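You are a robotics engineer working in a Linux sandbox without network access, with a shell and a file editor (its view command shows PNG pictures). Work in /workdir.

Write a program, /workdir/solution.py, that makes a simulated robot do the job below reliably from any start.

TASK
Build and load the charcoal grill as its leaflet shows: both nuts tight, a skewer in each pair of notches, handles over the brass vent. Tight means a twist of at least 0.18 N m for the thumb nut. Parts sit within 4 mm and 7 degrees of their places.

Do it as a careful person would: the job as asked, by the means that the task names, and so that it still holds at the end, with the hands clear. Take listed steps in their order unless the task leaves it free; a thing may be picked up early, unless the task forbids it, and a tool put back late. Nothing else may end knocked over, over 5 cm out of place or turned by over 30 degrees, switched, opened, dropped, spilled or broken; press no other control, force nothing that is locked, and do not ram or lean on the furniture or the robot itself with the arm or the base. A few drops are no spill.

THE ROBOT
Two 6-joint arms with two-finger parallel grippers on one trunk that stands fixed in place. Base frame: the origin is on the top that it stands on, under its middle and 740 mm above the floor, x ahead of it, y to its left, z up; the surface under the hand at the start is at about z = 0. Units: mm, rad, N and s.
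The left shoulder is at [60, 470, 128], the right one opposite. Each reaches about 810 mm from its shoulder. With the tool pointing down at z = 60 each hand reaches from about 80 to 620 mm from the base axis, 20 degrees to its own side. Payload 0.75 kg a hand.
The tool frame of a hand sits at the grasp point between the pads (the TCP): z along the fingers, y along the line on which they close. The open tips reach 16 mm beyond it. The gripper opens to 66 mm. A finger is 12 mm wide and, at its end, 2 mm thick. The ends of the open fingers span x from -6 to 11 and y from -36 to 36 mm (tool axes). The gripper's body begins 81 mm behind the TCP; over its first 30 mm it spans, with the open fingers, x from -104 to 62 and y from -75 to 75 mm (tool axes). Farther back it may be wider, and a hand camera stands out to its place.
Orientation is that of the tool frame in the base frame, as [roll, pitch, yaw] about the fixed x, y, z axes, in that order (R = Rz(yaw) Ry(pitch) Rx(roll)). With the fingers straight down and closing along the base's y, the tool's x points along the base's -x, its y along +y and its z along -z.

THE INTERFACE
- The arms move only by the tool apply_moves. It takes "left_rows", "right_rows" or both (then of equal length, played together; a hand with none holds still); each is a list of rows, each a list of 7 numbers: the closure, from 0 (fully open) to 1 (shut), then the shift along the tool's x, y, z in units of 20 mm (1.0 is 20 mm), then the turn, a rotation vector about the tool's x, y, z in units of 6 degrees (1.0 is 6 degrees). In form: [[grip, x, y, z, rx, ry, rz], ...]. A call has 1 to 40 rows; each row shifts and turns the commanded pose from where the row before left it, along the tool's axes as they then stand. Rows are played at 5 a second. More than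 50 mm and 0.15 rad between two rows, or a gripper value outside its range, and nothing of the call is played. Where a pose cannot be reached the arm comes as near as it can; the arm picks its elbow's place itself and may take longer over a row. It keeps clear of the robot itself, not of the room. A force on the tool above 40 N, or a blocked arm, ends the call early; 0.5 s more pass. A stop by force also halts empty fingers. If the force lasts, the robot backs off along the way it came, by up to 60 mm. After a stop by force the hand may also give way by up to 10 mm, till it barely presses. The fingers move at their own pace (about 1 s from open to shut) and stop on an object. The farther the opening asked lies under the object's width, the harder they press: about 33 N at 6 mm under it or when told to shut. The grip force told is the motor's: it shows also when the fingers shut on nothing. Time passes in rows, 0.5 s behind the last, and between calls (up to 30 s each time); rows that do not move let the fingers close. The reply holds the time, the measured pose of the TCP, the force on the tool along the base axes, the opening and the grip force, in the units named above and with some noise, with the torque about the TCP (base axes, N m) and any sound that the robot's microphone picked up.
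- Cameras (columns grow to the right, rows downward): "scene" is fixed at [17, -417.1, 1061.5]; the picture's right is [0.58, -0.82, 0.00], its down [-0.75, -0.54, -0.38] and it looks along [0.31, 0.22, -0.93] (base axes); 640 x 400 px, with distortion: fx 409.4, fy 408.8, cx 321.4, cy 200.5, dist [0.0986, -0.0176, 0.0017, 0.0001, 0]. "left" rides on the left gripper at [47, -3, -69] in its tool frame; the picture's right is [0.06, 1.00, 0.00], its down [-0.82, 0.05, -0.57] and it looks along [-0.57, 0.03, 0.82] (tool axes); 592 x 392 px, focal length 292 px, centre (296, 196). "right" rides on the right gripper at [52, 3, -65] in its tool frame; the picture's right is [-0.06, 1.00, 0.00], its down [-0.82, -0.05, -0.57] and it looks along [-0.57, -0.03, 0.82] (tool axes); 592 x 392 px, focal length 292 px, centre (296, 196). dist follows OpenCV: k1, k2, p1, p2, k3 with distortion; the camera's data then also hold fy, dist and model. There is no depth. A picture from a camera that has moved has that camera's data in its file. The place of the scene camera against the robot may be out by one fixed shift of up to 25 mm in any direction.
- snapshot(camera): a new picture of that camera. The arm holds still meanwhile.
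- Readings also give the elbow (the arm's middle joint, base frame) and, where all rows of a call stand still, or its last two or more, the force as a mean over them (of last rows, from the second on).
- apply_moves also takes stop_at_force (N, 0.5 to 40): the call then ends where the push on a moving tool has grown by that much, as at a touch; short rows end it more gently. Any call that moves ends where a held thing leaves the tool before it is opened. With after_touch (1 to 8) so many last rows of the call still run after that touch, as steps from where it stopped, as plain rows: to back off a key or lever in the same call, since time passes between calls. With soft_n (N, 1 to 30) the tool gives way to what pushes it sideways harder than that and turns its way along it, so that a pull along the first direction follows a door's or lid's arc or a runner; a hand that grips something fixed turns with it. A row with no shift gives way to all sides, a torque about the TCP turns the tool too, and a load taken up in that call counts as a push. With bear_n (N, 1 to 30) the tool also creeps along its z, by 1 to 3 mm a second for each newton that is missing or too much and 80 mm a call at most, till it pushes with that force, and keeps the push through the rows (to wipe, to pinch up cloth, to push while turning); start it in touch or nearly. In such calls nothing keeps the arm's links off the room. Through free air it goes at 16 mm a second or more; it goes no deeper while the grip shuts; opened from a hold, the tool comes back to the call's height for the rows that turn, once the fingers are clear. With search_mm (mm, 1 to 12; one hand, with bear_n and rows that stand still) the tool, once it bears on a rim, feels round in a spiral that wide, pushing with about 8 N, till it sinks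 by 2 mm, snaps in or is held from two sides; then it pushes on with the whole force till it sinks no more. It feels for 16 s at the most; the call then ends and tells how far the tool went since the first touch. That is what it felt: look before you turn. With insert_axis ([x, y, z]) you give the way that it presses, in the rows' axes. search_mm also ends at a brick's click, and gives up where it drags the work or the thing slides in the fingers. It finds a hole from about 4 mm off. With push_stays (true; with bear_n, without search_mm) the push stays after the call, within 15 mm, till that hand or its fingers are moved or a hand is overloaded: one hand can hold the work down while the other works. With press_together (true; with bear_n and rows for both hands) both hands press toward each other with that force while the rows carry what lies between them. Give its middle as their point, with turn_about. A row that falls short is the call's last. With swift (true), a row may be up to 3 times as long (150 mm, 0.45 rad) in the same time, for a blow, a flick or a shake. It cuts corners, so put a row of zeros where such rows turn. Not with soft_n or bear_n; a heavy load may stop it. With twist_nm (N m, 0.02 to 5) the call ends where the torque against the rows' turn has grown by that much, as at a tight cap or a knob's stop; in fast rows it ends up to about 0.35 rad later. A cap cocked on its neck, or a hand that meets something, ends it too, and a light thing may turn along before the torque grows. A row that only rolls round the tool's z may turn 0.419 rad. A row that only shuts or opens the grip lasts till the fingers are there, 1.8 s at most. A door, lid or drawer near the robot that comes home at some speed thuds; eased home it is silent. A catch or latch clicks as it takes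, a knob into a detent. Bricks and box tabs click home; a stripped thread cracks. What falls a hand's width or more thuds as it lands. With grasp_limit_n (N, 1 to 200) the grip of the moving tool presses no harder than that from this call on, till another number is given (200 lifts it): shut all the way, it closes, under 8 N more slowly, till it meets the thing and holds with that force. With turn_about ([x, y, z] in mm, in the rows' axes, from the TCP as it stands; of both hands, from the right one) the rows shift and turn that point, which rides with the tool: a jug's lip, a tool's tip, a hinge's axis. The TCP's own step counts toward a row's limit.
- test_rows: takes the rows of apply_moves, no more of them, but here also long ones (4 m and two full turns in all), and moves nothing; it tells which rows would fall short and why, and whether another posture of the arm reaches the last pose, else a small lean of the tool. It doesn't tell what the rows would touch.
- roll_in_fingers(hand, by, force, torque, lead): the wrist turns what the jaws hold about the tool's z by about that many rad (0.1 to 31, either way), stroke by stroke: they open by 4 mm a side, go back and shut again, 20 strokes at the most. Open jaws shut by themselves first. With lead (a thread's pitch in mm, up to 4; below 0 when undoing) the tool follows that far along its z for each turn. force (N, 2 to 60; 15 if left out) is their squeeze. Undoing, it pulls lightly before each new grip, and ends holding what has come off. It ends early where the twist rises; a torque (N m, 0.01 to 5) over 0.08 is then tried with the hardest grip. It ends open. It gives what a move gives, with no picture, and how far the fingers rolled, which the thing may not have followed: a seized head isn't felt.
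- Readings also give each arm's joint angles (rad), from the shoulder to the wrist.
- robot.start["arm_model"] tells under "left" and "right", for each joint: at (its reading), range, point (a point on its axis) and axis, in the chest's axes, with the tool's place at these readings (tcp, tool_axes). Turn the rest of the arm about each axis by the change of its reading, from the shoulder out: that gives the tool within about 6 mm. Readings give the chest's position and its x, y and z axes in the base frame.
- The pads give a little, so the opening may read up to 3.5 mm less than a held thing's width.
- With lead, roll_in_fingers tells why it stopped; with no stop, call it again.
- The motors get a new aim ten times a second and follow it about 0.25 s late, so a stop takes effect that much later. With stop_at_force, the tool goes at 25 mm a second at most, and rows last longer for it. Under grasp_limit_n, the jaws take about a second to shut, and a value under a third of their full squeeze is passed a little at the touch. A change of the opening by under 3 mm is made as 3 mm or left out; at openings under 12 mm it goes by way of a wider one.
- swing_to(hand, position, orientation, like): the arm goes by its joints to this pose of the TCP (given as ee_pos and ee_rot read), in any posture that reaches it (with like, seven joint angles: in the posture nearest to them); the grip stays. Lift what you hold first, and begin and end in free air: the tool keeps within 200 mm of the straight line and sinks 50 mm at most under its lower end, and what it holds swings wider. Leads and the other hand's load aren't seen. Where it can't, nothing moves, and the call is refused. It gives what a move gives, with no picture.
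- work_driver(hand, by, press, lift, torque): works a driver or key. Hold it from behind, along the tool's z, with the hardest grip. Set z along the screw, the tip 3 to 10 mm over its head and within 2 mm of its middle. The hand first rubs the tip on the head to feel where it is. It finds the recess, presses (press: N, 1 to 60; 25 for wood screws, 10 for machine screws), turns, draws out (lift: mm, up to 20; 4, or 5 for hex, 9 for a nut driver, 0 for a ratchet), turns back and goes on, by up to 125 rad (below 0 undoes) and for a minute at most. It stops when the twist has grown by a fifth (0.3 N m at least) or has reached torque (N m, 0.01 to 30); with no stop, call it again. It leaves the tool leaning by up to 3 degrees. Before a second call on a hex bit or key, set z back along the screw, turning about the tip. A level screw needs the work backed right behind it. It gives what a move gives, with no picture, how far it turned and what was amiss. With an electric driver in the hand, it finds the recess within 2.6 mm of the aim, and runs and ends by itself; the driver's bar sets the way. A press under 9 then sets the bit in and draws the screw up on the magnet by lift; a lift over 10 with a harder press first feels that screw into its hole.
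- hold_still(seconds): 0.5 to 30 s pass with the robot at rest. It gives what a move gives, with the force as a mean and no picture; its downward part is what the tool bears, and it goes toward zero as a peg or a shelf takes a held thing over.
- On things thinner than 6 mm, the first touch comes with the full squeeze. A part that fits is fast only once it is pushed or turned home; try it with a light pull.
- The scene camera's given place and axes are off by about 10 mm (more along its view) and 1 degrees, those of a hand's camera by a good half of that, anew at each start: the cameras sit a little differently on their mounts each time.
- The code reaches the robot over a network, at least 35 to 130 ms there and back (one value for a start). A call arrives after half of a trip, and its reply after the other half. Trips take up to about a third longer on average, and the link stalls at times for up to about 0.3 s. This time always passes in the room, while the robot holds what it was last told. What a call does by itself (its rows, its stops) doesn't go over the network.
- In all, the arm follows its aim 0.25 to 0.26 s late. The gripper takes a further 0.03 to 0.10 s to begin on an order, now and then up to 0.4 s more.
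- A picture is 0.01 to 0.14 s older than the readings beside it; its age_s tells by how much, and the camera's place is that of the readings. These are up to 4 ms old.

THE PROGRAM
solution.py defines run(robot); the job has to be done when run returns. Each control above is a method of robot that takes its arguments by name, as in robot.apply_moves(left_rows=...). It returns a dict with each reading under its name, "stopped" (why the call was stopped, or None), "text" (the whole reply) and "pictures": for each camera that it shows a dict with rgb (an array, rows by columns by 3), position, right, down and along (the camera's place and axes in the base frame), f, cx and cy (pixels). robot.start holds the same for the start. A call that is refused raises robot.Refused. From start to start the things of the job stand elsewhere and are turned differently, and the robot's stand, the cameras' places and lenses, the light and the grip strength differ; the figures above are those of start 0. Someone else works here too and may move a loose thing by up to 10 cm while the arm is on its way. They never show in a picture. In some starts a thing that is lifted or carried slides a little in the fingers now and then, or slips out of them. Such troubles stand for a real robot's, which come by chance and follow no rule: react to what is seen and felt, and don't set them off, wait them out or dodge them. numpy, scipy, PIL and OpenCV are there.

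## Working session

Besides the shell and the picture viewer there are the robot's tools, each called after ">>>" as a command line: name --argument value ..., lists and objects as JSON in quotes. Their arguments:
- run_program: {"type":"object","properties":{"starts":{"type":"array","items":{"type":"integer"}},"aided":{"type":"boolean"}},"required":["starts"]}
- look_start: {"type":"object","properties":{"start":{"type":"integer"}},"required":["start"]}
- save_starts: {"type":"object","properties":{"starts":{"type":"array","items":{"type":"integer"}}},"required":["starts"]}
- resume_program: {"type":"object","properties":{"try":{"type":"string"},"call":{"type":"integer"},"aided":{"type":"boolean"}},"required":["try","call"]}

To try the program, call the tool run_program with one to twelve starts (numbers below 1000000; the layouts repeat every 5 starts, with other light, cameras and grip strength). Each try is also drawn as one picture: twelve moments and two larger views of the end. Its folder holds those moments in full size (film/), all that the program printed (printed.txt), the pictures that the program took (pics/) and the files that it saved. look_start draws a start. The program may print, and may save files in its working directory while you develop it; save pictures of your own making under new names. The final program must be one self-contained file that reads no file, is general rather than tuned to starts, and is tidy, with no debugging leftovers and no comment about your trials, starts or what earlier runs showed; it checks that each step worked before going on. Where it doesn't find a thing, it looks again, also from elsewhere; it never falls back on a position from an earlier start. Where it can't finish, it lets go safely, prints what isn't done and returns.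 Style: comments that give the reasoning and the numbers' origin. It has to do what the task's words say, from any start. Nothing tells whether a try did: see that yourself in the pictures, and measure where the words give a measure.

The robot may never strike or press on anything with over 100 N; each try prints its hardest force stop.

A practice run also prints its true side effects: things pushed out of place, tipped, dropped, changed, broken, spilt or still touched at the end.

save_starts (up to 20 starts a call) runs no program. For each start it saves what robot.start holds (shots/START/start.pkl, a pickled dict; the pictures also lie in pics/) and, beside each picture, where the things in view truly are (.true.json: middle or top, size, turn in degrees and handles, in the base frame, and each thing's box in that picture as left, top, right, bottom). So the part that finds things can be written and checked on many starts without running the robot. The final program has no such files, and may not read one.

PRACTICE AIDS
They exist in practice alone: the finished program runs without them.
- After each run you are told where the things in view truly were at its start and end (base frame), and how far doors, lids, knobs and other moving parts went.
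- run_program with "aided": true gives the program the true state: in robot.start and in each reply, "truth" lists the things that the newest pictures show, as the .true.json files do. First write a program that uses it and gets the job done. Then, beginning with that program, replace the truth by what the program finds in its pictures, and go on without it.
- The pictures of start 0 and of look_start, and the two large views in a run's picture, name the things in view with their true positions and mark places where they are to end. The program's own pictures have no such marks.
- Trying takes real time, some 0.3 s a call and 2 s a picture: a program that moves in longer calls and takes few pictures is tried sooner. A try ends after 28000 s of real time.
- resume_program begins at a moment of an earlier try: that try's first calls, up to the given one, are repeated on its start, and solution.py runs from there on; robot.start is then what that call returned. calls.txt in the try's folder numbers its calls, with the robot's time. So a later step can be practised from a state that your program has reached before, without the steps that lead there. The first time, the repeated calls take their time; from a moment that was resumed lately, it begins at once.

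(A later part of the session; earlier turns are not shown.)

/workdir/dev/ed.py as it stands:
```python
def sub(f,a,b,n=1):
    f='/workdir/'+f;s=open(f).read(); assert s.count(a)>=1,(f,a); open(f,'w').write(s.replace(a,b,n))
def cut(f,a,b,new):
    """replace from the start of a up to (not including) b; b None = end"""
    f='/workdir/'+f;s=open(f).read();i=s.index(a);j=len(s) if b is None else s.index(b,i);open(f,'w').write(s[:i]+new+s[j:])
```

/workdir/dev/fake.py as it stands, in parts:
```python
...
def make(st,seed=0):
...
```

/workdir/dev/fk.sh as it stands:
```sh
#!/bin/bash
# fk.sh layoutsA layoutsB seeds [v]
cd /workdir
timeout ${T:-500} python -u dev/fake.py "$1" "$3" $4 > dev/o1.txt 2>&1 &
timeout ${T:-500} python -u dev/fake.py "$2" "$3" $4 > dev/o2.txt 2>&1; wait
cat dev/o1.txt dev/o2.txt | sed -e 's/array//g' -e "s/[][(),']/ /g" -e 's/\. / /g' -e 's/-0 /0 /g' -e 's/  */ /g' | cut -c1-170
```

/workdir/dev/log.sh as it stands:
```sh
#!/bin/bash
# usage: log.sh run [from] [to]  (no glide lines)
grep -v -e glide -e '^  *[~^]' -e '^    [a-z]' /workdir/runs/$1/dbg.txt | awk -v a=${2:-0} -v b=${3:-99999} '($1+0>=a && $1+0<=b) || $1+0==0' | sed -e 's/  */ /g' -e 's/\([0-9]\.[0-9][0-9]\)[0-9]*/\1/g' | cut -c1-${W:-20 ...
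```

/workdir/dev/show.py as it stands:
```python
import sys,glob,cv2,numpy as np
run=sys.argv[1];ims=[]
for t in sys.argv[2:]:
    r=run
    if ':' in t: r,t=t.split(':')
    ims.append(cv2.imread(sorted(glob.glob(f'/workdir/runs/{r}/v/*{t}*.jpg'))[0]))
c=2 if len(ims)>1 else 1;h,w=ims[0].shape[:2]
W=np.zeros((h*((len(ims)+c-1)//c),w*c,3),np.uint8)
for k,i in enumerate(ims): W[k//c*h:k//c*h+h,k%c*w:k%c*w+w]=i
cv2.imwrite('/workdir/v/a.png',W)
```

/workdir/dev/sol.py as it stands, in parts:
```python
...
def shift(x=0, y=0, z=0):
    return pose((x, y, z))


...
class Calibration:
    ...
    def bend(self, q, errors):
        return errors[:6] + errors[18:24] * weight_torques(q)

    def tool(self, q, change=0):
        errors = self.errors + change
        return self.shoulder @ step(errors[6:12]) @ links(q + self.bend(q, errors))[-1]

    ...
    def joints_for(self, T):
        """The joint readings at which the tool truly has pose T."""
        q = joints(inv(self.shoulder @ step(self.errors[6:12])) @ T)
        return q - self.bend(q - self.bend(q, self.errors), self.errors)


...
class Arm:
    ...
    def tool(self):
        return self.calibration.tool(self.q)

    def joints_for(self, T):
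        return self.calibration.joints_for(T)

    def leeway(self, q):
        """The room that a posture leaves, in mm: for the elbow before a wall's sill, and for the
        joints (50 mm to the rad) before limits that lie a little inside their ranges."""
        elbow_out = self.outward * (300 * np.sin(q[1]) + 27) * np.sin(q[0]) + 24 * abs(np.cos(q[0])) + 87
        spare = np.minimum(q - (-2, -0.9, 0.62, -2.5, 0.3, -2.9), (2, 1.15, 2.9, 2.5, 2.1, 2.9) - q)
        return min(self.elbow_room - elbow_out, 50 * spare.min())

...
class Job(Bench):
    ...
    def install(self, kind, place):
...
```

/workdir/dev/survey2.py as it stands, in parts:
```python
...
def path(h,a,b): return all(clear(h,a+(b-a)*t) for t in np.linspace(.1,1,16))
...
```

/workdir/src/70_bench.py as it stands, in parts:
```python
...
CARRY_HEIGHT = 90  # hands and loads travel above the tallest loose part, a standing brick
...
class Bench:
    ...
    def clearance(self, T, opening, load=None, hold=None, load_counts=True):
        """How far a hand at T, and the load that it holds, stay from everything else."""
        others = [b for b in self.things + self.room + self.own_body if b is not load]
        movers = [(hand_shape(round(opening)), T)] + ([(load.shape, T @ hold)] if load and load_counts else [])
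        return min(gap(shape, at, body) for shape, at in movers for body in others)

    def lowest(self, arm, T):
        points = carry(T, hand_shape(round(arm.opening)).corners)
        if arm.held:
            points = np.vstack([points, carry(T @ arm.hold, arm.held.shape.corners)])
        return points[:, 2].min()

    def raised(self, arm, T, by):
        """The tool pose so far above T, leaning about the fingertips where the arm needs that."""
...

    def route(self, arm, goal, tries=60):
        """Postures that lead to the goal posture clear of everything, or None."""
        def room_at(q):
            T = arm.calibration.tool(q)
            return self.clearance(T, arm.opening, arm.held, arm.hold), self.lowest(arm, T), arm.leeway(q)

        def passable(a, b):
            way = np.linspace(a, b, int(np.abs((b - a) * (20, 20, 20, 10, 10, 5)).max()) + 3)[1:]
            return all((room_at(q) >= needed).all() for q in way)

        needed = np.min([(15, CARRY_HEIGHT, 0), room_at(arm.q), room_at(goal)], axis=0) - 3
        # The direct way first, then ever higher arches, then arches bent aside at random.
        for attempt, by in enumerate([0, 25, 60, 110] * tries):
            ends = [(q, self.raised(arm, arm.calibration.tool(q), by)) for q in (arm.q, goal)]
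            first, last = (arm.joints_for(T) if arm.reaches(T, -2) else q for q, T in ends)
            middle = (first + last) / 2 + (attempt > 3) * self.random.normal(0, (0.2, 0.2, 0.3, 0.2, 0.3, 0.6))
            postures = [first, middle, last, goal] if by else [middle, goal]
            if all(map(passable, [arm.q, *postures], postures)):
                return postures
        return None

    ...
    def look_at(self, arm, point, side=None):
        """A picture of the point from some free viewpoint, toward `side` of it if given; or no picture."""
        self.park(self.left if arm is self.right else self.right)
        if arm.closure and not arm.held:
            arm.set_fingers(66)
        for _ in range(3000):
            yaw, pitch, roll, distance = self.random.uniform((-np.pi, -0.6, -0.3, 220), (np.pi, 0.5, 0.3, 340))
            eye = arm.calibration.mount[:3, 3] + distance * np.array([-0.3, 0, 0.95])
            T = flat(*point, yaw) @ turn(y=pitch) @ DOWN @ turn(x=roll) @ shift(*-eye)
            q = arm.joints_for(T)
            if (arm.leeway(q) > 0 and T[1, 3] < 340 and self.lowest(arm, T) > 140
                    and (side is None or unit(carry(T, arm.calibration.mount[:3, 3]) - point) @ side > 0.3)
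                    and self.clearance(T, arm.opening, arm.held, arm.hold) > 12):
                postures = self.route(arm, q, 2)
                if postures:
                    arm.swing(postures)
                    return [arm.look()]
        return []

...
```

```bash
cd /workdir && python - <<'EOF'
import sys; sys.path.insert(0,'dev')
from ed import *
f='src/70_bench.py'
cut(f,'            middle = (first + last)','            if all(map(passable','''            bend = min(attempt // 4 / 6, 1.3) * self.random.normal(0, (0.15, 0.25, 0.15, 0.15, 0.2, 0.5))
            bend[2] -= 1.3 * bend[1]  # the elbow opens as the shoulder goes forward, which keeps the height
            postures = [first] * bool(by) + [*np.linspace(first, last, 6)[[1, 4]] + bend] + [last] * bool(by) + [goal]
''')
sub(f,'tries=60','tries=100')
EOF
time T=500 dev/fk.sh "[20,21,22]" "[23,24]" "[0]" v | grep -e short -e nut -e Trou -e '^24' -e Err
```

```text
20 0 4 short brick cpu 2.2 s 74 left 44 0 0 0 0 54 160 0 0 right 44 -7 0 -12 0 54 
20 0 5 short brick cpu 2.3 s 73 left 44 0 0 0 0 54 160 0 180 right 44 -7 0 12 0 54 
20 0 12 nut cpu 5.4 s 40 right 46 -7 0 0 0 3 
20 0 13 nut cpu 2.5 s 42 right 46 0 0 0 0 3 
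21 0 4 short brick cpu 1.9 s 70 left 44 0 0 0 0 54 200 0 30 right 44 -7 0 -12 0 54 
21 0 5 short brick cpu 2.5 s 75 left 44 0 0 0 0 54 200 0 -150 right 44 7 0 12 0 54 
21 0 12 nut cpu 2.8 s 51 right 46 -7 0 0 0 3 
21 0 13 nut cpu 2.5 s 39 right 46 -7 0 0 0 3 
22 0 4 short brick cpu 2.3 s 83 left 44 0 0 0 0 54 180 0 -150 right 44 7 0 12 0 54 
22 0 5 short brick cpu 2.2 s 79 left 44 0 0 0 0 54 180 0 -150 right 44 7 0 12 0 54 
22 0 12 nut cpu 3.0 s 42 right 46 0 0 0 0 3 
22 0 13 nut cpu 2.7 s 39 right 46 0 0 0 0 3 
23 0 4 short brick cpu 2.5 s 79 left 44 0 0 0 0 54 160 0 -150 right 44 7 0 12 0 54 
23 0 5 short brick cpu 2.6 s 67 left 44 0 0 0 0 54 160 0 30 right 44 -7 0 -12 0 54 
23 0 12 nut cpu 3.0 s 42 right 46 0 0 0 0 3 
23 0 13 nut cpu 2.7 s 41 right 46 0 0 0 0 3 
24 0 0 long brick cpu 1.0 s 47 right 44 0 0 0 0 54 
24 0 1 long brick cpu 2.0 s 77 left 44 0 0 0 0 54 200 0 180 right 44 0 0 0 0 54 
24 0 2 long brick cpu 1.4 s 67 left 44 0 0 0 0 54 200 0 0 right 44 0 0 0 0 54 
24 0 3 long brick cpu 2.1 s 74 left 44 0 0 0 0 54 200 0 180 right 44 0 0 0 0 54 
24 0 4 short brick cpu 2.4 s 77 left 44 0 0 0 0 54 200 0 180 right 44 7 0 12 0 54 
24 0 5 short brick cpu 2.4 s 84 left 44 0 0 0 0 54 200 0 180 right 44 7 0 12 0 54 
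24 0 6 grate cpu 0.9 s 44 right 52 0 0 0 0 10 
24 0 7 log cpu 1.4 s 38 right 50 0 0 0 0 8 
24 0 8 log cpu 1.5 s 43 right 50 0 0 0 0 8 
24 0 9 log cpu 1.6 s 37 right 50 15 0 -10 0 8 
24 0 10 clamp cpu 1.2 s 70 left 66 0 0 0 0 4 160 0 -90 right 66 7 0 0 0 4 
24 0 11 clamp cpu 1.3 s 72 left 66 0 0 0 0 4 160 0 -90 right 66 0 0 0 0 4 
24 0 12 nut cpu 7.3 s 41 right 46 15 0 0 0 3 
24 0 13 nut cpu 2.6 s 35 right 46 0 0 0 0 3 
24 0 14 rest cpu 1.0 s 34 right 22 0 0 -38 0 2 
24 0 15 rest cpu 0.9 s 38 right 34 0 0 0 0 2 
24 0 16 skewer cpu 0.9 s 36 right 22 15 0 -80 0 5 
24 0 17 skewer cpu 1.2 s 36 right 22 0 3 -80 0 5 
24 0 18 skewer cpu 3.2 s 17 right 22 0 0 -80 0 5 Trouble the right arm finds no free way 308 -498 89 
24 0 19 skewer cpu 1.1 s 36 right 22 0 -15 -80 0 5 
real	1m59.763s
user	3m7.785s
sys	0m0.379s
```

```bash
cd /workdir/dev && cat > t.py <<'EOF'
from fake import *
Job.tighten=lambda s,arm,b:setattr(b,"T",shift(z=-6)@b.T)
r,job=make(24)
for k,(kind,place) in enumerate(STEPS[:18]):
    b=max((b for b in job.loose if b.kind==kind),key=lambda b:b.T[1,3]);job.loose.remove(b);job.built.append(b);b.T=job.case.T@place@shift(z=-6*(kind=='nut'))
r.kind='skewer'
old=Job.route
def route(s,arm,goal,tries=100):
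    t=time.time();o=old(s,arm,goal,tries);print('route',time.time()-t)
    if o is None:
        b=np.array([0,.3,-.45,0,0,0]);P=[arm.q,*(np.linspace(arm.q,goal,6)[[1,4]]+b),goal]
        for q in np.vstack([np.linspace(a,b,6) for a,b in zip(P,P[1:])]):
            T=arm.calibration.tool(q);print(q,T[:3,3],round(s.clearance(T,arm.opening,arm.held,arm.hold)),round(s.lowest(arm,T)),round(arm.leeway(q)))
    return o
Job.route=route
print(job.right.elbow_room)
job.install(*STEPS[18])
EOF
python t.py 2>&1 | head -24; grep -n -A22 'def route' ../src/70_bench.py
```

```text
119.25271134116414
route 0.03314948081970215
route 1.5625193119049072
route 2.0254204273223877
[-0.1  -0.56  2.49 -0.07  1.21 -0.13] [ 229.84 -495.03  110.3 ] 27 90 17
[-0.05 -0.48  2.38 -0.07  1.21 -0.08] [ 263.36 -488.79  127.78] 11 109 14
[-0.   -0.4   2.27 -0.07  1.21 -0.02] [ 296.8  -479.14  143.69] 19 126 8
[ 0.05 -0.32  2.15 -0.07  1.22  0.04] [ 329.75 -466.06  157.99] 30 141 5
[ 0.1  -0.24  2.04 -0.07  1.22  0.09] [ 361.77 -449.59  170.64] 30 154 4
[ 0.15 -0.16  1.92 -0.07  1.23  0.15] [ 392.44 -429.83  181.61] 30 164 5
[ 0.15 -0.16  1.92 -0.07  1.23  0.15] [ 392.44 -429.83  181.61] 30 164 5
[ 0.31 -0.1   1.85 -0.07  1.24  0.32] [ 399.94 -373.53  183.84] 30 167 8
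[ 0.47 -0.04  1.78 -0.07  1.25  0.49] [ 397.46 -314.06  185.  ] 30 168 17
[ 0.62  0.02  1.71 -0.07  1.26  0.66] [ 384.18 -253.27  185.11] 30 168 32
[ 0.78  0.08  1.64 -0.07  1.27  0.82] [ 359.63 -193.2   184.18] 30 167 41
[ 0.93  0.14  1.57 -0.07  1.28  0.99] [ 323.76 -136.    182.23] 30 164 41
[ 0.93  0.14  1.57 -0.07  1.28  0.99] [ 323.76 -136.    182.23] 30 164 41
[ 0.99  0.1   1.63 -0.07  1.29  1.05] [ 295.16 -138.13  177.34] 30 158 41
[ 1.04  0.06  1.7  -0.07  1.29  1.11] [ 267.32 -142.59  172.2 ] 30 152 40
[ 1.09  0.02  1.77 -0.07  1.3   1.16] [ 240.44 -149.29  166.81] 26 147 40
[ 1.14 -0.02  1.83 -0.07  1.3   1.22] [ 214.69 -158.14  161.18] 20 141 40
[ 1.19 -0.06  1.9  -0.07  1.3   1.27] [ 190.26 -169.01  155.3 ] 17 135 31
Traceback (most recent call last):
  File "/workdir/dev/t.py", line 17, in <module>
75:    def route(self, arm, goal, tries=100):
76-        """Postures that lead to the goal posture clear of everything, or None."""
77-        def room_at(q):
78-            T = arm.calibration.tool(q)
79-            return self.clearance(T, arm.opening, arm.held, arm.hold), self.lowest(arm, T), arm.leeway(q)
80-
81-        def passable(a, b):
82-            way = np.linspace(a, b, int(np.abs((b - a) * (20, 20, 20, 10, 10, 5)).max()) + 3)[1:]
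83-            return all((room_at(q) >= needed).all() for q in way)
84-
85-        needed = np.min([(15, CARRY_HEIGHT, 0), room_at(arm.q), room_at(goal)], axis=0) - 3
86-        # The direct way first, then ever higher arches, then arches bent aside at random.
87-        for attempt, by in enumerate([0, 25, 60, 110] * tries):
88-            ends = [(q, self.raised(arm, arm.calibration.tool(q), by)) for q in (arm.q, goal)]
89-            first, last = (arm.joints_for(T) if arm.reaches(T, -2) else q for q, T in ends)
90-            bend = min(attempt // 4 / 6, 1.3) * self.random.normal(0, (0.15, 0.25, 0.15, 0.15, 0.2, 0.5))
91-            bend[2] -= 1.3 * bend[1]  # the elbow opens as the shoulder goes forward, which keeps the height
92-            postures = [first] * bool(by) + [*np.linspace(first, last, 6)[[1, 4]] + bend] + [last] * bool(by) + [goal]
93-            if all(map(passable, [arm.q, *postures], postures)):
94-                return postures
95-        return None
96-
97-    @staticmethod
```

```bash
cd /workdir && python - <<'EOF'
import sys; sys.path.insert(0,'dev')
from ed import *
f='src/70_bench.py'
cut(f,'    def route(','    @staticmethod\n    def rest_posture','''    def detours(self, arm, goal, tries):
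        """Yields postures to go by: the goal itself, then ever higher above both ends, then any nearby."""
        yield goal
        for by, q in itertools.product((25, 60, 110), (arm.q, goal)):
            yield arm.joints_for(self.raised(arm, arm.calibration.tool(q), by))
        for _ in range(tries):
            bend = self.random.normal((0, 0, -0.1, 0, 0, 0), (0.15, 0.25, 0.2, 0.15, 0.2, 0.5))
            bend[2] -= 1.3 * bend[1]  # the elbow opens as the shoulder goes forward, which keeps the height
            yield arm.q + (goal - arm.q) * np.clip(self.random.uniform(-0.3, 1.3), 0, 1) + bend

    def route(self, arm, goal, tries=800):
        """Postures that lead to the goal posture clear of everything, or None."""
        def room_at(q):
            T = arm.calibration.tool(q)
            return self.clearance(T, arm.opening, arm.held, arm.hold), self.lowest(arm, T), arm.leeway(q)

        def passable(a, b):
            way = np.linspace(b, a, int(np.abs((b - a) * (20, 20, 20, 10, 10, 5)).max()) + 2, endpoint=False)
            return all((room_at(q) >= needed).all() for q in way)

        needed = np.min([(15, CARRY_HEIGHT, 0), room_at(arm.q), room_at(goal)], axis=0) - 3
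        # Paths grow from both ends till one posture is reached from both.
        trees = [[arm.q]], [[goal]]
        for via in self.detours(arm, goal, tries):
            joined = []
            for tree in trees:
                nearest = sorted(tree, key=lambda path: norm((path[-1] - via)[:5]))[:4]
                for path in sorted(nearest, key=len):
                    if passable(path[-1], via):
                        tree.append(path + [via])
                        joined.append(path)
                        break
            if len(joined) == 2:
                return joined[0][1:] + [via] * (via is not goal) + joined[1][::-1]
        return None

''')
sub(f,'self.route(arm, q, 2)','self.route(arm, q, 4)')
EOF
time T=550 dev/fk.sh "[20,21,22]" "[24,23]" "[0,1,2]"
```

```text
20 0 14 rest cpu 19.2 s 58 right 22 -15 17 -76 0 7 200 80 -30 right 34 0 0 0 0 2 
20 2 9 log cpu 4.1 s 7 Trouble no hand gets a grip on the log 575 -44 0 
20 2 14 rest cpu 18.9 s 60 right 22 -15 17 -76 0 7 200 80 -30 right 34 0 0 0 0 2 
22 2 9 log cpu 3.9 s 7 Trouble no hand gets a grip on the log 583 -20 0 
23 2 9 log cpu 4.1 s 4 Trouble no hand gets a grip on the log 588 -98 0 
real	5m59.069s
user	9m21.894s
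sys	0m1.025s
```

>>> run_program --starts '[25,26,27,28,29]' --aided true

```text
start 25: the program ran to its end; ended at 277 s after 121 calls; force stops 0; side effects: none; picture: runs/035_start25/film.png
truly, at the start (base frame, mm): grill case middle [248.0, -140.0, 53.0], turned -90.0 degrees; long firebrick middle [273.0, 31.0, 39.0], turned 4.0 degrees; long firebrick middle [275.0, 89.0, 39.0], turned -18.0 degrees; long firebrick middle [412.0, 37.0, 39.0], turned -14.0 degrees; long firebrick middle [407.0, 101.0, 39.0], turned -6.0 degrees; short firebrick middle [211.0, 144.0, 39.0], turned 6.0 degrees; short firebrick middle [367.0, 154.0, 39.0], turned -2.0 degrees; fire grate middle [491.0, -469.0, 9.0], turned -76.0 degrees; charcoal log middle [483.0, -41.0, 13.0], turned 0.0 degrees; charcoal log middle [383.0, -89.0, 13.0], turned -1.0 degrees; charcoal log middle [482.0, -241.0, 13.0], turned 0.0 degrees; brick clamp middle [262.0, 220.0, 14.0], turned -80.0 degrees; brick clamp middle [425.0, 244.0, 14.0], turned -118.0 degrees; skewer rest middle [339.0, -194.0, 10.0], turned -91.0 degrees; skewer rest middle [437.0, -115.0, 10.0], turned -94.0 degrees; tuna skewer middle [254.0, -392.0, 15.0], turned -65.0 degrees
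truly, at the end (base frame, mm): grill case middle [248.0, -140.0, 53.0], turned -90.0 degrees; long firebrick middle [300.0, -194.0, 55.0], turned 90.0 degrees; long firebrick middle [157.0, -15.0, 39.0], turned 4.0 degrees; long firebrick middle [412.0, 37.0, 39.0], turned -14.0 degrees; long firebrick middle [407.0, 101.0, 39.0], turned -6.0 degrees; short firebrick middle [211.0, 144.0, 39.0], turned 6.0 degrees; short firebrick middle [367.0, 154.0, 39.0], turned -2.0 degrees; fire grate middle [491.0, -469.0, 9.0], turned -76.0 degrees; charcoal log middle [483.0, -41.0, 13.0], turned 0.0 degrees; charcoal log middle [383.0, -89.0, 13.0], turned -1.0 degrees; charcoal log middle [482.0, -241.0, 13.0], turned 0.0 degrees; brick clamp middle [262.0, 220.0, 14.0], turned -80.0 degrees; brick clamp middle [425.0, 244.0, 14.0], turned -118.0 degrees; skewer rest middle [339.0, -194.0, 10.0], turned -91.0 degrees; skewer rest middle [437.0, -115.0, 10.0], turned -94.0 degrees; tuna skewer middle [254.0, -392.0, 15.0], turned -65.0 degrees

start 26: the program ran to its end; ended at 1433 s after 707 calls; force stops 0; side effects: grill clamp1 is still touched; grill nut1 is still touched; picture: runs/035_start26/film.png
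truly, at the start (base frame, mm): grill case middle [286.0, -145.0, 53.0], turned -78.0 degrees; long firebrick middle [182.0, 18.0, 39.0], turned 6.0 degrees; long firebrick middle [187.0, 81.0, 39.0], turned -29.0 degrees; long firebrick middle [460.0, 85.0, 39.0], turned -5.0 degrees; long firebrick middle [365.0, 133.0, 39.0], turned 1.0 degrees; short firebrick middle [159.0, 186.0, 39.0], turned 18.0 degrees; short firebrick middle [437.0, 221.0, 39.0], turned -21.0 degrees; fire grate middle [527.0, -399.0, 9.0], turned -82.0 degrees; charcoal log middle [496.0, 6.0, 13.0], turned 5.0 degrees; charcoal log middle [504.0, -94.0, 13.0], turned 5.0 degrees; charcoal log middle [515.0, -245.0, 13.0], turned 20.0 degrees; brick clamp middle [172.0, 288.0, 14.0], turned -65.0 degrees; brick clamp middle [382.0, 326.0, 14.0], turned -87.0 degrees; skewer rest middle [401.0, -82.0, 10.0], turned -79.0 degrees; skewer rest middle [458.0, -57.0, 10.0], turned -88.0 degrees; tuna skewer middle [350.0, -379.0, 15.0], turned -85.0 degrees
truly, at the end (base frame, mm): grill case middle [285.0, -153.0, 53.0], turned -80.0 degrees; long firebrick middle [346.0, -197.0, 55.0], turned 100.0 degrees; long firebrick middle [328.0, -92.0, 55.0], turned -80.0 degrees; long firebrick middle [242.0, -216.0, 55.0], turned 100.0 degrees; fire grate middle [285.0, -153.0, 49.0], turned -80.0 degrees; charcoal log middle [286.0, -152.0, 60.0], turned 100.0 degrees; charcoal log middle [275.0, -99.0, 60.0], turned -80.0 degrees; charcoal log middle [295.0, -207.0, 60.0], turned -80.0 degrees; brick clamp middle [304.0, -261.0, 96.0], turned -80.0 degrees; brick clamp middle [266.0, -50.0, 108.0], turned 94.0 degrees; skewer rest middle [401.0, -82.0, 10.0], turned -79.0 degrees; skewer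 rest middle [458.0, -57.0, 10.0], turned -88.0 degrees; tuna skewer middle [350.0, -379.0, 15.0], turned -85.0 degrees; tuna skewer middle [354.0, -424.0, 15.0], turned -85.0 degrees; tuna skewer middle [358.0, -470.0, 15.0], turned -85.0 degrees; tuna skewer middle [362.0, -515.0, 15.0], turned -85.0 degrees

start 27: the program ran to its end; ended at 1835 s after 936 calls; force stops 0; side effects: none; picture: runs/035_start27/film.png
truly, at the start (base frame, mm): grill case middle [270.0, -140.0, 53.0], turned -98.0 degrees; long firebrick middle [256.0, 42.0, 39.0], turned 2.0 degrees; long firebrick middle [233.0, 103.0, 39.0], turned -13.0 degrees; long firebrick middle [447.0, 46.0, 39.0], turned 1.0 degrees; long firebrick middle [407.0, 100.0, 39.0], turned -6.0 degrees; short firebrick middle [231.0, 153.0, 39.0], turned -11.0 degrees; short firebrick middle [346.0, 173.0, 39.0], turned -23.0 degrees; fire grate middle [459.0, -471.0, 9.0], turned -86.0 degrees; charcoal log middle [497.0, -20.0, 13.0], turned 13.0 degrees; charcoal log middle [484.0, -153.0, 13.0], turned 9.0 degrees; charcoal log middle [489.0, -242.0, 13.0], turned -12.0 degrees; brick clamp middle [194.0, 246.0, 14.0], turned -117.0 degrees; brick clamp middle [589.0, 129.0, 14.0], turned -58.0 degrees; skewer rest middle [382.0, -159.0, 10.0], turned -97.0 degrees; skewer rest middle [437.0, -166.0, 10.0], turned -90.0 degrees; tuna skewer middle [276.0, -363.0, 15.0], turned -89.0 degrees
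truly, at the end (base frame, mm): grill case middle [264.0, -146.0, 53.0], turned -101.0 degrees; long firebrick middle [307.0, -209.0, 55.0], turned 79.0 degrees; long firebrick middle [325.0, -104.0, 55.0], turned -101.0 degrees; long firebrick middle [202.0, -189.0, 55.0], turned 79.0 degrees; long firebrick middle [221.0, -83.0, 55.0], turned -100.0 degrees; short firebrick middle [245.0, -242.0, 55.0], turned 170.0 degrees; fire grate middle [263.0, -147.0, 49.0], turned -100.0 degrees; charcoal log middle [267.0, -147.0, 60.0], turned -100.0 degrees; charcoal log middle [274.0, -95.0, 60.0], turned -99.0 degrees; charcoal log middle [254.0, -201.0, 60.0], turned -101.0 degrees; brick clamp middle [244.0, -254.0, 95.0], turned -101.0 degrees; brick clamp middle [283.0, -38.0, 95.0], turned 80.0 degrees; skewer rest middle [316.0, -157.0, 107.0], turned -100.0 degrees; skewer rest middle [211.0, -137.0, 107.0], turned -100.0 degrees; tuna skewer middle [260.0, -84.0, 110.0], turned -101.0 degrees; tuna skewer middle [253.0, -125.0, 110.0], turned -101.0 degrees

start 28: the program ran to its end; ended at 1764 s after 909 calls; force stops 0; side effects: none; picture: runs/035_start28/film.png
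truly, at the start (base frame, mm): grill case middle [259.0, -138.0, 53.0], turned -72.0 degrees; long firebrick middle [181.0, 43.0, 39.0], turned -3.0 degrees; long firebrick middle [207.0, 135.0, 39.0], turned -1.0 degrees; long firebrick middle [419.0, 71.0, 39.0], turned 5.0 degrees; long firebrick middle [367.0, 128.0, 39.0], turned 7.0 degrees; short firebrick middle [281.0, 189.0, 39.0], turned -3.0 degrees; short firebrick middle [393.0, 193.0, 39.0], turned 5.0 degrees; fire grate middle [533.0, -399.0, 9.0], turned -97.0 degrees; charcoal log middle [491.0, -8.0, 13.0], turned 1.0 degrees; charcoal log middle [494.0, -96.0, 13.0], turned 5.0 degrees; charcoal log middle [507.0, -181.0, 13.0], turned 9.0 degrees; brick clamp middle [273.0, 251.0, 14.0], turned -81.0 degrees; brick clamp middle [457.0, 278.0, 14.0], turned -108.0 degrees; skewer rest middle [382.0, -73.0, 10.0], turned -85.0 degrees; skewer rest middle [448.0, -97.0, 10.0], turned -80.0 degrees; tuna skewer middle [347.0, -354.0, 15.0], turned -101.0 degrees
truly, at the end (base frame, mm): grill case middle [251.0, -150.0, 53.0], turned -70.0 degrees; long firebrick middle [318.0, -183.0, 55.0], turned -70.0 degrees; long firebrick middle [283.0, -81.0, 55.0], turned 109.0 degrees; long firebrick middle [219.0, -219.0, 55.0], turned 110.0 degrees; long firebrick middle [183.0, -117.0, 55.0], turned 110.0 degrees; short firebrick middle [283.0, -241.0, 55.0], turned 20.0 degrees; short firebrick middle [217.0, -57.0, 55.0], turned 20.0 degrees; fire grate middle [251.0, -150.0, 49.0], turned 110.0 degrees; charcoal log middle [252.0, -149.0, 60.0], turned 110.0 degrees; charcoal log middle [233.0, -98.0, 60.0], turned -70.0 degrees; charcoal log middle [269.0, -201.0, 60.0], turned -71.0 degrees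; brick clamp middle [287.0, -252.0, 95.0], turned -67.0 degrees; brick clamp middle [215.0, -47.0, 95.0], turned 111.0 degrees; skewer rest middle [302.0, -130.0, 107.0], turned -71.0 degrees; skewer rest middle [200.0, -168.0, 107.0], turned -71.0 degrees; tuna skewer middle [215.0, -95.0, 110.0], turned -70.0 degrees

start 29: the program ran to its end; ended at 693 s after 303 calls; force stops 0; side effects: none; picture: runs/035_start29/film.png
truly, at the start (base frame, mm): grill case middle [271.0, -159.0, 53.0], turned -98.0 degrees; long firebrick middle [287.0, 47.0, 39.0], turned -21.0 degrees; long firebrick middle [170.0, 137.0, 39.0], turned -10.0 degrees; long firebrick middle [423.0, 56.0, 39.0], turned 1.0 degrees; long firebrick middle [419.0, 111.0, 39.0], turned -6.0 degrees; short firebrick middle [306.0, 122.0, 39.0], turned -12.0 degrees; short firebrick middle [483.0, 150.0, 39.0], turned -2.0 degrees; fire grate middle [509.0, -459.0, 9.0], turned -58.0 degrees; charcoal log middle [491.0, -27.0, 13.0], turned 10.0 degrees; charcoal log middle [492.0, -137.0, 13.0], turned -2.0 degrees; charcoal log middle [486.0, -267.0, 13.0], turned -9.0 degrees; brick clamp middle [306.0, 261.0, 14.0], turned -108.0 degrees; brick clamp middle [522.0, 247.0, 14.0], turned -108.0 degrees; skewer rest middle [399.0, -93.0, 10.0], turned -89.0 degrees; skewer rest middle [440.0, -94.0, 10.0], turned -91.0 degrees; tuna skewer middle [299.0, -405.0, 15.0], turned -92.0 degrees
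truly, at the end (base frame, mm): grill case middle [271.0, -159.0, 53.0], turned -98.0 degrees; long firebrick middle [316.0, -220.0, 55.0], turned -98.0 degrees; long firebrick middle [331.0, -114.0, 55.0], turned -98.0 degrees; long firebrick middle [211.0, -205.0, 55.0], turned 82.0 degrees; long firebrick middle [226.0, -99.0, 55.0], turned -98.0 degrees; short firebrick middle [311.0, 122.0, 39.0], turned -21.0 degrees; short firebrick middle [483.0, 150.0, 39.0], turned -2.0 degrees; fire grate middle [509.0, -459.0, 9.0], turned -58.0 degrees; charcoal log middle [491.0, -27.0, 13.0], turned 10.0 degrees; charcoal log middle [492.0, -137.0, 13.0], turned -2.0 degrees; charcoal log middle [486.0, -267.0, 13.0], turned -9.0 degrees; brick clamp middle [306.0, 261.0, 14.0], turned -108.0 degrees; brick clamp middle [522.0, 247.0, 14.0], turned -108.0 degrees; skewer rest middle [399.0, -93.0, 10.0], turned -89.0 degrees; skewer rest middle [440.0, -94.0, 10.0], turned -91.0 degrees; tuna skewer middle [299.0, -405.0, 15.0], turned -92.0 degrees
```

```bash
cd /workdir; for s in 25 26 27 28 29; do echo "=== $s"; W=230 dev/log.sh 035_start$s | grep -e TROUBLE -e '!!' -e Error -e refound -e 'STEP 19' -e 'STEP 0'| grep -v -e 'torque grew' -e 'rose to the' ; done; W=200 dev/log.sh 035_start25 95 | head -30;  W=200 dev/log.sh 035_start29 290 | head -30
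```

```text
=== 25
65 == STEP 0 long brick t 145.7 real 198 cpu 33
118 !! apply_moves ['stopped in row 7 (right hand): the held thing left the tool; the commanded pose is now the measured one']
118 TROUBLE the right arm was stopped: stopped in row 7 (right hand): the held thing left the tool; the commanded pose is now the measured one
=== 26
97 == STEP 0 long brick t 235.3 real 295 cpu 61
347 refound grate [ 524. -398.2 -0. ] [ 525.1 -403.7 -0.8]
347 TROUBLE the grate had been moved
704 TROUBLE it does not go in
=== 27
65 == STEP 0 long brick t 143.2 real 190 cpu 32
610 !! roll_in_fingers ['fingers rolled: 2.00', 'strokes: 2']
907 == STEP 19 skewer t 1783.9 real 1787 cpu 84
=== 28
69 == STEP 0 long brick t 193.5 real 208 cpu 32
700 !! roll_in_fingers ['fingers rolled: 2.00', 'strokes: 2']
714 !! apply_moves ['stopped in row 4 (right hand): the held thing left the tool; the commanded pose is now the measured one']
717 !! roll_in_fingers ['fingers rolled: 0.0', 'strokes: 0', 'stopped: the jaws are shut, and hold nothing']
886 == STEP 19 skewer t 1720.2 real 1886 cpu 75
=== 29
129 == STEP 0 long brick t 337.2 real 402 cpu 95
300 !! apply_moves ['stopped in row 7 (left hand): the held thing left the tool; the commanded pose is now the measured one']
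300 TROUBLE the left arm was stopped: stopped in row 7 (left hand): the held thing left the tool; the commanded pose is now the measured one
95 grill [-0.2 -0.1 0. -0. -0. -0. ] (0.80, 1168)
95 placed long brick [-0. 0.6 -1.2 -0.2 0.2 -0. ] (0.98, 295)
95 == STEP 1 long brick t 225.7 real 271 cpu 34
95 grip left 44 [-0. 0.] [ 0. 0. 54.]
99 check long brick [ 0. 0.2 0. -0. -0. 0. ] [('long brick', 0.0, 0), ('long brick', 0.0, 0), ('long brick', 1.0, 82), ('short brick', 0.83, 55), ('short brick', 0.71, 98), ('clamp', 0.67, 104)]
102 gripped long brick 17.3
104 hold long brick [ 1.3 0.1 -0.3 -0.1 -0.6 0.1] 0.96 59 17.3
104 spot [160. 0.] 180
106 hold long brick [-0.1 -0.1 -0.1 0.1 -0.1 0. ] 0.93 61 17.3
110 grip right 44 [-0. 0.] [ 0. 0. 54.]
114 check long brick [-0.5 0.7 -0. 0. -0. 0. ] [('long brick', 1.0, 70)]
117 gripped long brick 17.3
118 !! apply_moves ['stopped in row 7 (right hand): the held thing left the tool; the commanded pose is now the measured one']
118 TROUBLE the right arm was stopped: stopped in row 7 (right hand): the held thing left the tool; the commanded pose is now the measured one
119 TRUTH differs long brick [157. -15. 39.] yaw 4.0 tilt 17 80
121 Traceback (most recent call last):
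 File "/workdir/dev/devrun.py", line 64, in run
 File "/workdir/dev/sol.py", line 1414, in install
 File "/workdir/dev/sol.py", line 1359, in fetch
 File "/workdir/dev/sol.py", line 1175, in take
 File "/workdir/dev/sol.py", line 1137, in lift_clear
 File "/workdir/dev/sol.py", line 835, in play
sol.Trouble: the right arm was stopped: stopped in row 7 (right hand): the held thing left the tool; the commanded pose is now the measured one

292 grill [-0.1 -0.1 -0. -0. -0. 0. ] (0.71, 1444)
292 placed long brick [ 0.2 0.6 -1.3 0.9 0. 0.5] (0.96, 252)
292 == STEP 4 short brick t 671.5 real 689 cpu 104
292 grip left 44 [-0. 0.] [ 0. 0. 54.]
296 check short brick [ 0.1 -0.3 -0. -0. 0. 0. ] [('short brick', 1.0, 62), ('clamp', 0.32, 64)]
299 gripped short brick 17.3
300 !! apply_moves ['stopped in row 7 (left hand): the held thing left the tool; the commanded pose is now the measured one']
300 TROUBLE the left arm was stopped: stopped in row 7 (left hand): the held thing left the tool; the commanded pose is now the measured one
301 TRUTH differs short brick [311. 121. 39.] yaw -21.0 tilt 1 75
303 Traceback (most recent call last):
 File "/workdir/dev/devrun.py", line 64, in run
 File "/workdir/dev/sol.py", line 1414, in install
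 File "/workdir/dev/sol.py", line 1364, in fetch
 File "/workdir/dev/sol.py", line 1175, in take
 File "/workdir/dev/sol.py", line 1137, in lift_clear
 File "/workdir/dev/sol.py", line 835, in play
sol.Trouble: the left arm was stopped: stopped in row 7 (left hand): the held thing left the tool; the commanded pose is now the measured one
```

```bash
cd /workdir && W=150 dev/log.sh 035_start26 | grep -v -e ' hold' -e gripped -e 'spot' -e '^[0-9]* [a-z ]* \[(' -e sight | head -150
```

```text
97 survey 45 elbow room 124.04 [('case', array([ 285., -147., 0.]), 102, 0.85), ('long brick', array([460., 82., -0.]), 174, 0.87), ('long brick', arr
97 == STEP 0 long brick t 235.3 real 295 cpu 61
97 grip right 44 [-0. 0.] [ 0. 0. 54.]
101 check long brick [ 0. -0.3 0. -0. 0. -0. ] [('long brick', 0.54, 103), ('long brick', 1.0, 66)]
113 led in [ 0.6 0.1 28.1 0. 0. -0. ]
116 lowered 0.72 [ 0.6 0. 0.7 -0. -0. -0. ]
124 grill [-0.3 0.2 0. 0. 0. 0.1] (0.67, 1165)
124 placed long brick [-0.5 1.6 -0.1 0.2 0.6 -0.1] (0.97, 270)
124 == STEP 1 long brick t 308.5 real 357 cpu 62
124 grip right 44 [-0. 0.] [ 0. 0. 54.]
127 check long brick [ 0.8 0. 0. -0. -0. -0. ] [('long brick', 1.0, 68), ('short brick', 0.72, 61)]
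142 led in [-0.4 0.9 28.1 0. 0. 0. ]
145 lowered -1.04 [-0. 0.1 -1. -0. 0. 0. ]
153 grill [ 0.2 -0.5 0. -0. 0. 0.1] (0.77, 1096)
153 placed long brick [-0.6 -0.7 -0.9 -0. -0.5 -0. ] (0.96, 263)
153 == STEP 2 long brick t 355.1 real 398 cpu 64
153 grip left 44 [-0. 0.] [ 0. 0. 54.]
157 check long brick [ 0.4 -0.3 0. -0. -0. -0. ] [('long brick', 0.74, 96), ('long brick', 1.0, 69), ('short brick', 0.7, 80)]
168 grip right 44 [-0. 0.] [ 0. 0. 54.]
172 check long brick [-3. 1.1 0. 0. 0. 0. ] [('long brick', 1.0, 66)]
184 led in [ 1.1 -1. 29.9 -0. -0. -0. ]
187 lowered -1.00 [ 1.5 -0.8 -1. -0. -0. -0. ]
195 grill [-0.2 0. -0. -0. -0. -0.4] (0.78, 1490)
195 placed long brick [-0.4 1.1 -1. 1. 0.5 0.3] (0.98, 314)
195 == STEP 3 long brick t 430.9 real 471 cpu 67
195 grip left 44 [-0. 0.] [ 0. 0. 54.]
199 check long brick [0.2 0. 0. 0. 0. 0. ] [('long brick', 1.0, 124), ('short brick', 0.42, 84), ('rest', 0.83, 231), ('log', 0.47, 46)]
210 grip right 44 [-0. 0.] [ 0. 0. 54.]
214 check long brick [-0.5 0.1 0. -0. 0. -0. ] [('long brick', 1.0, 67)]
229 led in [ 1.2 0.5 28.5 -0. 0. -0. ]
232 lowered 0.58 [ 0.7 0.2 0.6 0. 0. -0. ]
240 grill [ 0.3 -0.8 -0. -0. 0. -0.1] (0.73, 1151)
240 placed long brick [-1. -0.7 -0.9 0.4 -1.1 0.3] (0.97, 234)
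240 == STEP 4 short brick t 515.1 real 547 cpu 69
240 grip left 44 [-0. 0.] [ 0. 0. 54.]
244 check short brick [ 0.2 0.1 -0. -0. 0. -0. ] [('short brick', 1.0, 68), ('clamp', 0.75, 162)]
256 grip right 44 [-7. 0.] [-12. 0. 54.]
260 check short brick [-0.6 0.1 0. -0. 0. 0. ] [('short brick', 1.0, 70)]
272 led in [ 1.1 -0. 29.1 -0. 0. -0. ]
275 lowered 0.62 [ 1. -0.6 0.6 -0. -0. -0. ]
283 grill [-0.2 0.7 -0. -0. -0. 0.3] (0.82, 1397)
283 placed short brick [ 1.9 -2.1 -1.3 -1.2 -2. -0.2] (0.91, 219)
283 == STEP 5 short brick t 590.5 real 619 cpu 72
283 grip left 44 [-0. 0.] [ 0. 0. 54.]
287 check short brick [ 0.3 -0.2 -0. -0. -0. -0. ] [('short brick', 1.0, 115), ('clamp', 0.69, 155)]
301 grip right 44 [7. 0.] [12. 0. 54.]
305 check short brick [-1.3 -1.3 0. -0. 0. 0. ] [('short brick', 1.0, 55)]
316 led in [-0.7 -0.3 30.6 -0. 0. -0. ]
319 lowered -0.80 [ 0.7 -0.2 -0.8 0. -0. 0. ]
327 grill [ 0.1 -0.1 -0. 0. 0. -0.1] (0.77, 1393)
327 placed short brick [ 1.6 2.5 -0.7 2. -0.2 0. ] (0.79, 176)
327 == STEP 6 grate t 681.4 real 696 cpu 75
327 grip right 52 [-0. 0.] [ 0. 0. 10.]
330 check grate [ 0.3 -0.3 0. -0. -0. -0. ] [('grate', 0.37, 721), ('log', 0.57, 53)]
333 TRUTH differs grate [ 527. -399. 9.] yaw -82.0 tilt 0 999
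347 refound grate [ 524. -398.2 -0. ] [ 525.1 -403.7 -0.8]
347 TROUBLE the grate had been moved
347 grip right 52 [-0. 0.] [ 0. 0. 10.]
350 check grate [ 0.1 0.1 -0. -0. 0. -0. ] [('grate', 0.81, 726)]
366 led in [-0. -1. 55.5 0. 0. -0. ]
371 lowered -0.90 [-0.1 0.3 -0.9 -0. -0. -0. ]
379 grill [ 0.1 -0.1 -0. -0. -0. -0.1] (0.81, 1627)
379 placed grate [ 0. 0. -1.9 -0.7 -0.1 -0. ] (0.71, 1351)
379 == STEP 7 log t 777.9 real 773 cpu 80
379 grip right 50 [-0. 0.] [0. 0. 8.]
382 check log [ 0.4 0. 0. -0. 0. 0. ] [('nut', 0.96, 87), ('nut', 0.86, 27), ('log', 0.7, 91)]
394 led in [ 0.2 0.3 48.6 0. 0. -0. ]
399 lowered 4.05 [ 0.5 0.7 4.1 0. -0. -0. ]
407 grill [-0.2 0.2 -0. -0. -0. -0.1] (0.79, 1272)
407 placed log [ 0.2 0.2 -1.1 1.1 -0.2 0.1] (0.73, 214)
407 == STEP 8 log t 827.6 real 812 cpu 82
407 grip right 50 [-0. 0.] [0. 0. 8.]
410 check log [ 0.6 -1.8 -0. 0. 0. 0.1] [('rest', 0.73, 126), ('rest', 0.62, 255), ('log', 0.51, 58), ('log', 0.7, 91)]
425 led in [ 0.3 1.1 48.3 -0. 0. -0. ]
429 lowered 2.99 [-0.1 0.6 3. -0. 0. 0. ]
437 grill [ 0.8 0.1 -0. -0. -0. 0.1] (0.79, 1028)
437 placed log [-0.6 -0.1 -0.9 -4.4 -0.2 -0.1] (0.91, 238)
437 == STEP 9 log t 880.3 real 852 cpu 84
437 grip right 40 [25. 0.] [0. 0. 8.]
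440 check log [0. 0.6 0. 0. 0. 0. ] [('rest', 0.79, 72), ('rest', 0.55, 209), ('log', 0.91, 76)]
457 grill [-0.7 0.2 -0. 0. -0. 0.3] (0.60, 664)
464 led in [-1.3 -0.5 48.1 -0. 0. -0. ]
469 lowered 6.32 [-0.6 -1.1 6.3 -0. 0. 0. ]
477 grill [ 0.2 -0.4 -0. -0. 0. -0.4] (0.72, 1340)
477 placed log [-0.9 -0.2 0.1 2.5 -0.5 0.3] (0.74, 233)
477 == STEP 10 clamp t 950.2 real 908 cpu 87
477 grip left 66 [-0. 0.] [0. 0. 4.]
481 check clamp [ 0.6 -0.4 0. 0. -0. 0. ] [('clamp', 0.92, 114)]
492 grip right 66 [-0. 0.] [0. 0. 4.]
496 check clamp [ 1. -0.3 0. 0. -0. 0. ] [('clamp', 0.96, 112)]
512 led in [ 0.4 -0.2 14.9 -0. 0. -0. ]
514 lowered 0.62 [ 0.7 -0.8 0.6 -0. -0. -0. ]
522 grill [ 0.6 0.7 -0. 0. -0. 0.1] (0.74, 917)
522 placed clamp [-0.8 0.6 0.2 -0.9 -0.3 -0.6] (0.81, 455)
522 == STEP 11 clamp t 1040.4 real 981 cpu 89
522 grip left 66 [-0. 0.] [0. 0. 4.]
526 check clamp [ 0.7 0.1 0. 0. -0. 0. ] [('clamp', 0.93, 114)]
537 grip right 66 [-0. 0.] [0. 0. 4.]
541 check clamp [ 0.7 -0.8 0. 0. -0. 0. ] [('clamp', 0.95, 113)]
558 led in [-0.8 0.9 14.2 0. 0. -0. ]
560 lowered -0.64 [ 0.4 -2. -0.6 -0. 0. -0. ]
563 TRUTH differs clamp [263. -36. 104.] yaw 102.0 tilt 19 9
568 grill [-0.7 -0.2 -0. 0. -0. -0.3] (0.64, 991)
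568 placed clamp [ -0.1 -3. 6.5 -16.8 2.4 -3.8] (0.54, 410)
568 == STEP 12 nut t 1122.3 real 1049 cpu 90
568 grip right 46 [-7. 0.] [0. 0. 3.]
571 check nut [0.1 0.6 0. 0. 0. 0.1] [('nut', 0.9, 86), ('nut', 0.78, 85)]
587 led in [-0.8 0.2 7.9 0. 0. -0. ]
588 lowered -0.21 [ 0.3 1.5 -0.2 0. 0. -0. ]
592 nut [125.5 0.9 104.6] 7.26 0 (0.84, 85)
601 stroke 2.69 24.8 [-0.7 -0.5 16.4] None
605 stroke 2.69 24.5 [-2.4 -1.7 19.5] None
609 stroke 2.69 24.8 [-4.7 -2.9 24.1] None
612 nut [126.8 -3.8 101. ] 3.69 0 (0.84, 85)
622 stroke 2.69 23.8 [-0.9 -0.5 16.8] None
626 stroke 2.68 24.8 [-6.3 -4.2 19.9] None
630 stroke 2.68 24.5 [-13.7 -8.6 24.8] None
633 TRUTH differs case [ 279. -151. 53.] yaw -83.0 tilt 0 9
633 TRUTH differs long brick [ 337. -198. 55.] yaw 97.0 tilt 0 13
633 TRUTH differs long brick [ 232. -211. 55.] yaw 97.0 tilt 0 11
633 TRUTH differs short brick [ 289. -249. 55.] yaw 7.0 tilt 0 15
633 TRUTH differs log [ 285. -205. 60.] yaw -83.0 tilt 0 11
633 TRUTH differs clamp [ 292. -260. 96.] yaw -83.0 tilt 0 15
633 TRUTH differs clamp [266. -45. 103.] yaw 95.0 tilt 16 9
633 nut [126.7 -0.4 101. ] 3.63 0 (0.08, 59)
643 stroke 2.68 21.0 [-2.3 2.1 17.1] None
647 !! apply_moves ['stopped in row 17 (right hand): the torque grew by the amount asked; the commanded pose is now the measured one']
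647 stroke 1.89 0.0 [-8.7 8.1 22.7] stopped in row 17 (right hand): the torque grew by the amount asked; the commanded pose is now the measured one
650 !! roll_in_fingers ['fingers rolled: 0.69', 'strokes: 2', 'stopped: the twist at the wrist rose to the torque asked for']
653 TRUTH differs clamp [267. -49. 103.] yaw 98.0 tilt 16 12
653 nut [133.2 -4.2 98. ] 0.67 1 (0.64, 84)
663 !! roll_in_fingers ['fingers rolled: 0.0', 'strokes: 2', 'stopped: the twist at the wrist rose to the torque asked for']
666 nut [132.9 -4.4 98.1] 0.77 2 (0.64, 85)
673 grill [ 7.5 -2.4 -0. -0. -0. -1.5] (0.60, 1584)
673 placed nut [ 0.5 1.2 -5.6 0.2 -1.7 0.1] (0.77, 254)
673 == STEP 13 nut t 1369.9 real 1364 cpu 94
673 grip right 46 [-7. 0.] [0. 0. 3.]
676 check nut [ 0.6 0.1 0. 0. -0. -0. ] [('nut', 0.86, 86), ('skewer', 0.0, 0)]
690 grill [-0. 0.1 0. 0. -0. 0.1] (0.59, 1171)
697 led in [ 1.1 1.5 6.7 0. -0. 0. ]
698 lowered 6.63 [ 1.5 1.5 6.6 0. -0. -0. ]
700 jiggled 1.5 6.82
702 jiggled 2.5 6.81
704 jiggled 4 6.70
704 TROUBLE it does not go in
705 TRUTH differs clamp [266. -50. 108.] yaw 94.0 tilt 2 13
707 Traceback (most recent call last):
 File "/workdir/dev/devrun.py", line 64, in run
 File "/workdir/dev/sol.py", line 1415, in install
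 File "/workdir/dev/sol.py", line 1394, in put_in
```

```bash
cd /workdir && awk '$1>=548 && $1<=563' runs/035_start26/dbg.txt | sed 's/  */ /g' | cut -c1-160; python dev/show.py 035_start26 0550_hold 0568_placed0 0568_placed1 0568_placed2 || ls runs/035_start26/v | grep ^05
```

```text
548 gripped clamp 52.5
549 glide [-0.8 -0.9 1.1] [-0.1 -0.6 0. ] [ -0.1 -2.3 7.6 -3.2 -15.1 0.4] [ 0. -1. -1. 0. 1. 0.]
550 hold clamp [-0. -0.4 1. -0.1 0.2 0.2] 0.94 94 52.5
552 hold clamp [-0.2 -0. 0.3 -0. 0. -0.1] 0.88 93 52.5
552 sight [ 1.1 0. -0. -0. -0. 1.7] 1.0 2
553 glide [-0.9 1.1 -1.9] [-0.3 -0.1 -0.1] [-3.4 -7.7 5.9 1.7 -4.1 -2.8] [ 1. 1. 1. 1. -1. -1.]
554 hold clamp [-0.3 0.2 -0.2 -0.1 0. 0. ] 0.93 92 52.5
555 glide [ 0.6 -0.6 0.2] [0.1 0. 0.1] [ 2.3 2.6 -3.5 -1.2 3. 0.8] [-1. -1. 1. 0. -1. -1.]
556 glide [ 0.6 -1. -0.7] [0. 0. 0.1] [ 2.2 2. -5.6 -0.1 4.1 0.5] [-0. 1. 1. -0. -1. 0.]
557 glide [1.5 0.4 0.8] [0.2 0.2 0.1] [2.1 0.4 2.1 0.7 2.2 0.3] [-0. 1. 1. -0. -1. 0.]
558 glide [ 1. -0.7 -0.3] [-0. 0.1 0.2] [ 1.8 0.6 -2. 1.5 1.5 -2.2] [-0. 1. 1. -0. -1. 0.]
558 led in [-0.8 0.9 14.2 0. 0. -0. ]
559 glide [1.1 0.4 4.8] [ 0.5 0.4 -0.1] [1.3 8.7 2.3 1.1 0.1 2.4] [ 1. 1. 1. 1. -1. -1.]
560 glide [-0.9 1.7 0.8] [0.5 0.2 0. ] [-2.3 2.6 -1.4 -2.2 7.6 -2.4] [ 1. 1. 1. 1. -1. 1.]
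560 lowered -0.6483464292962111 [ 0.4 -2. -0.6 -0. 0. -0. ]
562 glide [-0.1 -1.2 -0.5] [-0.5 -0.3 0. ] [ 0.4 -3.5 3.8 1.1 -10.8 0.1] [ 0. -1. -1. 0. 1. 0.]
563 TRUTH differs clamp [263. -36. 104.] yaw 102.0 tilt 19 9
```

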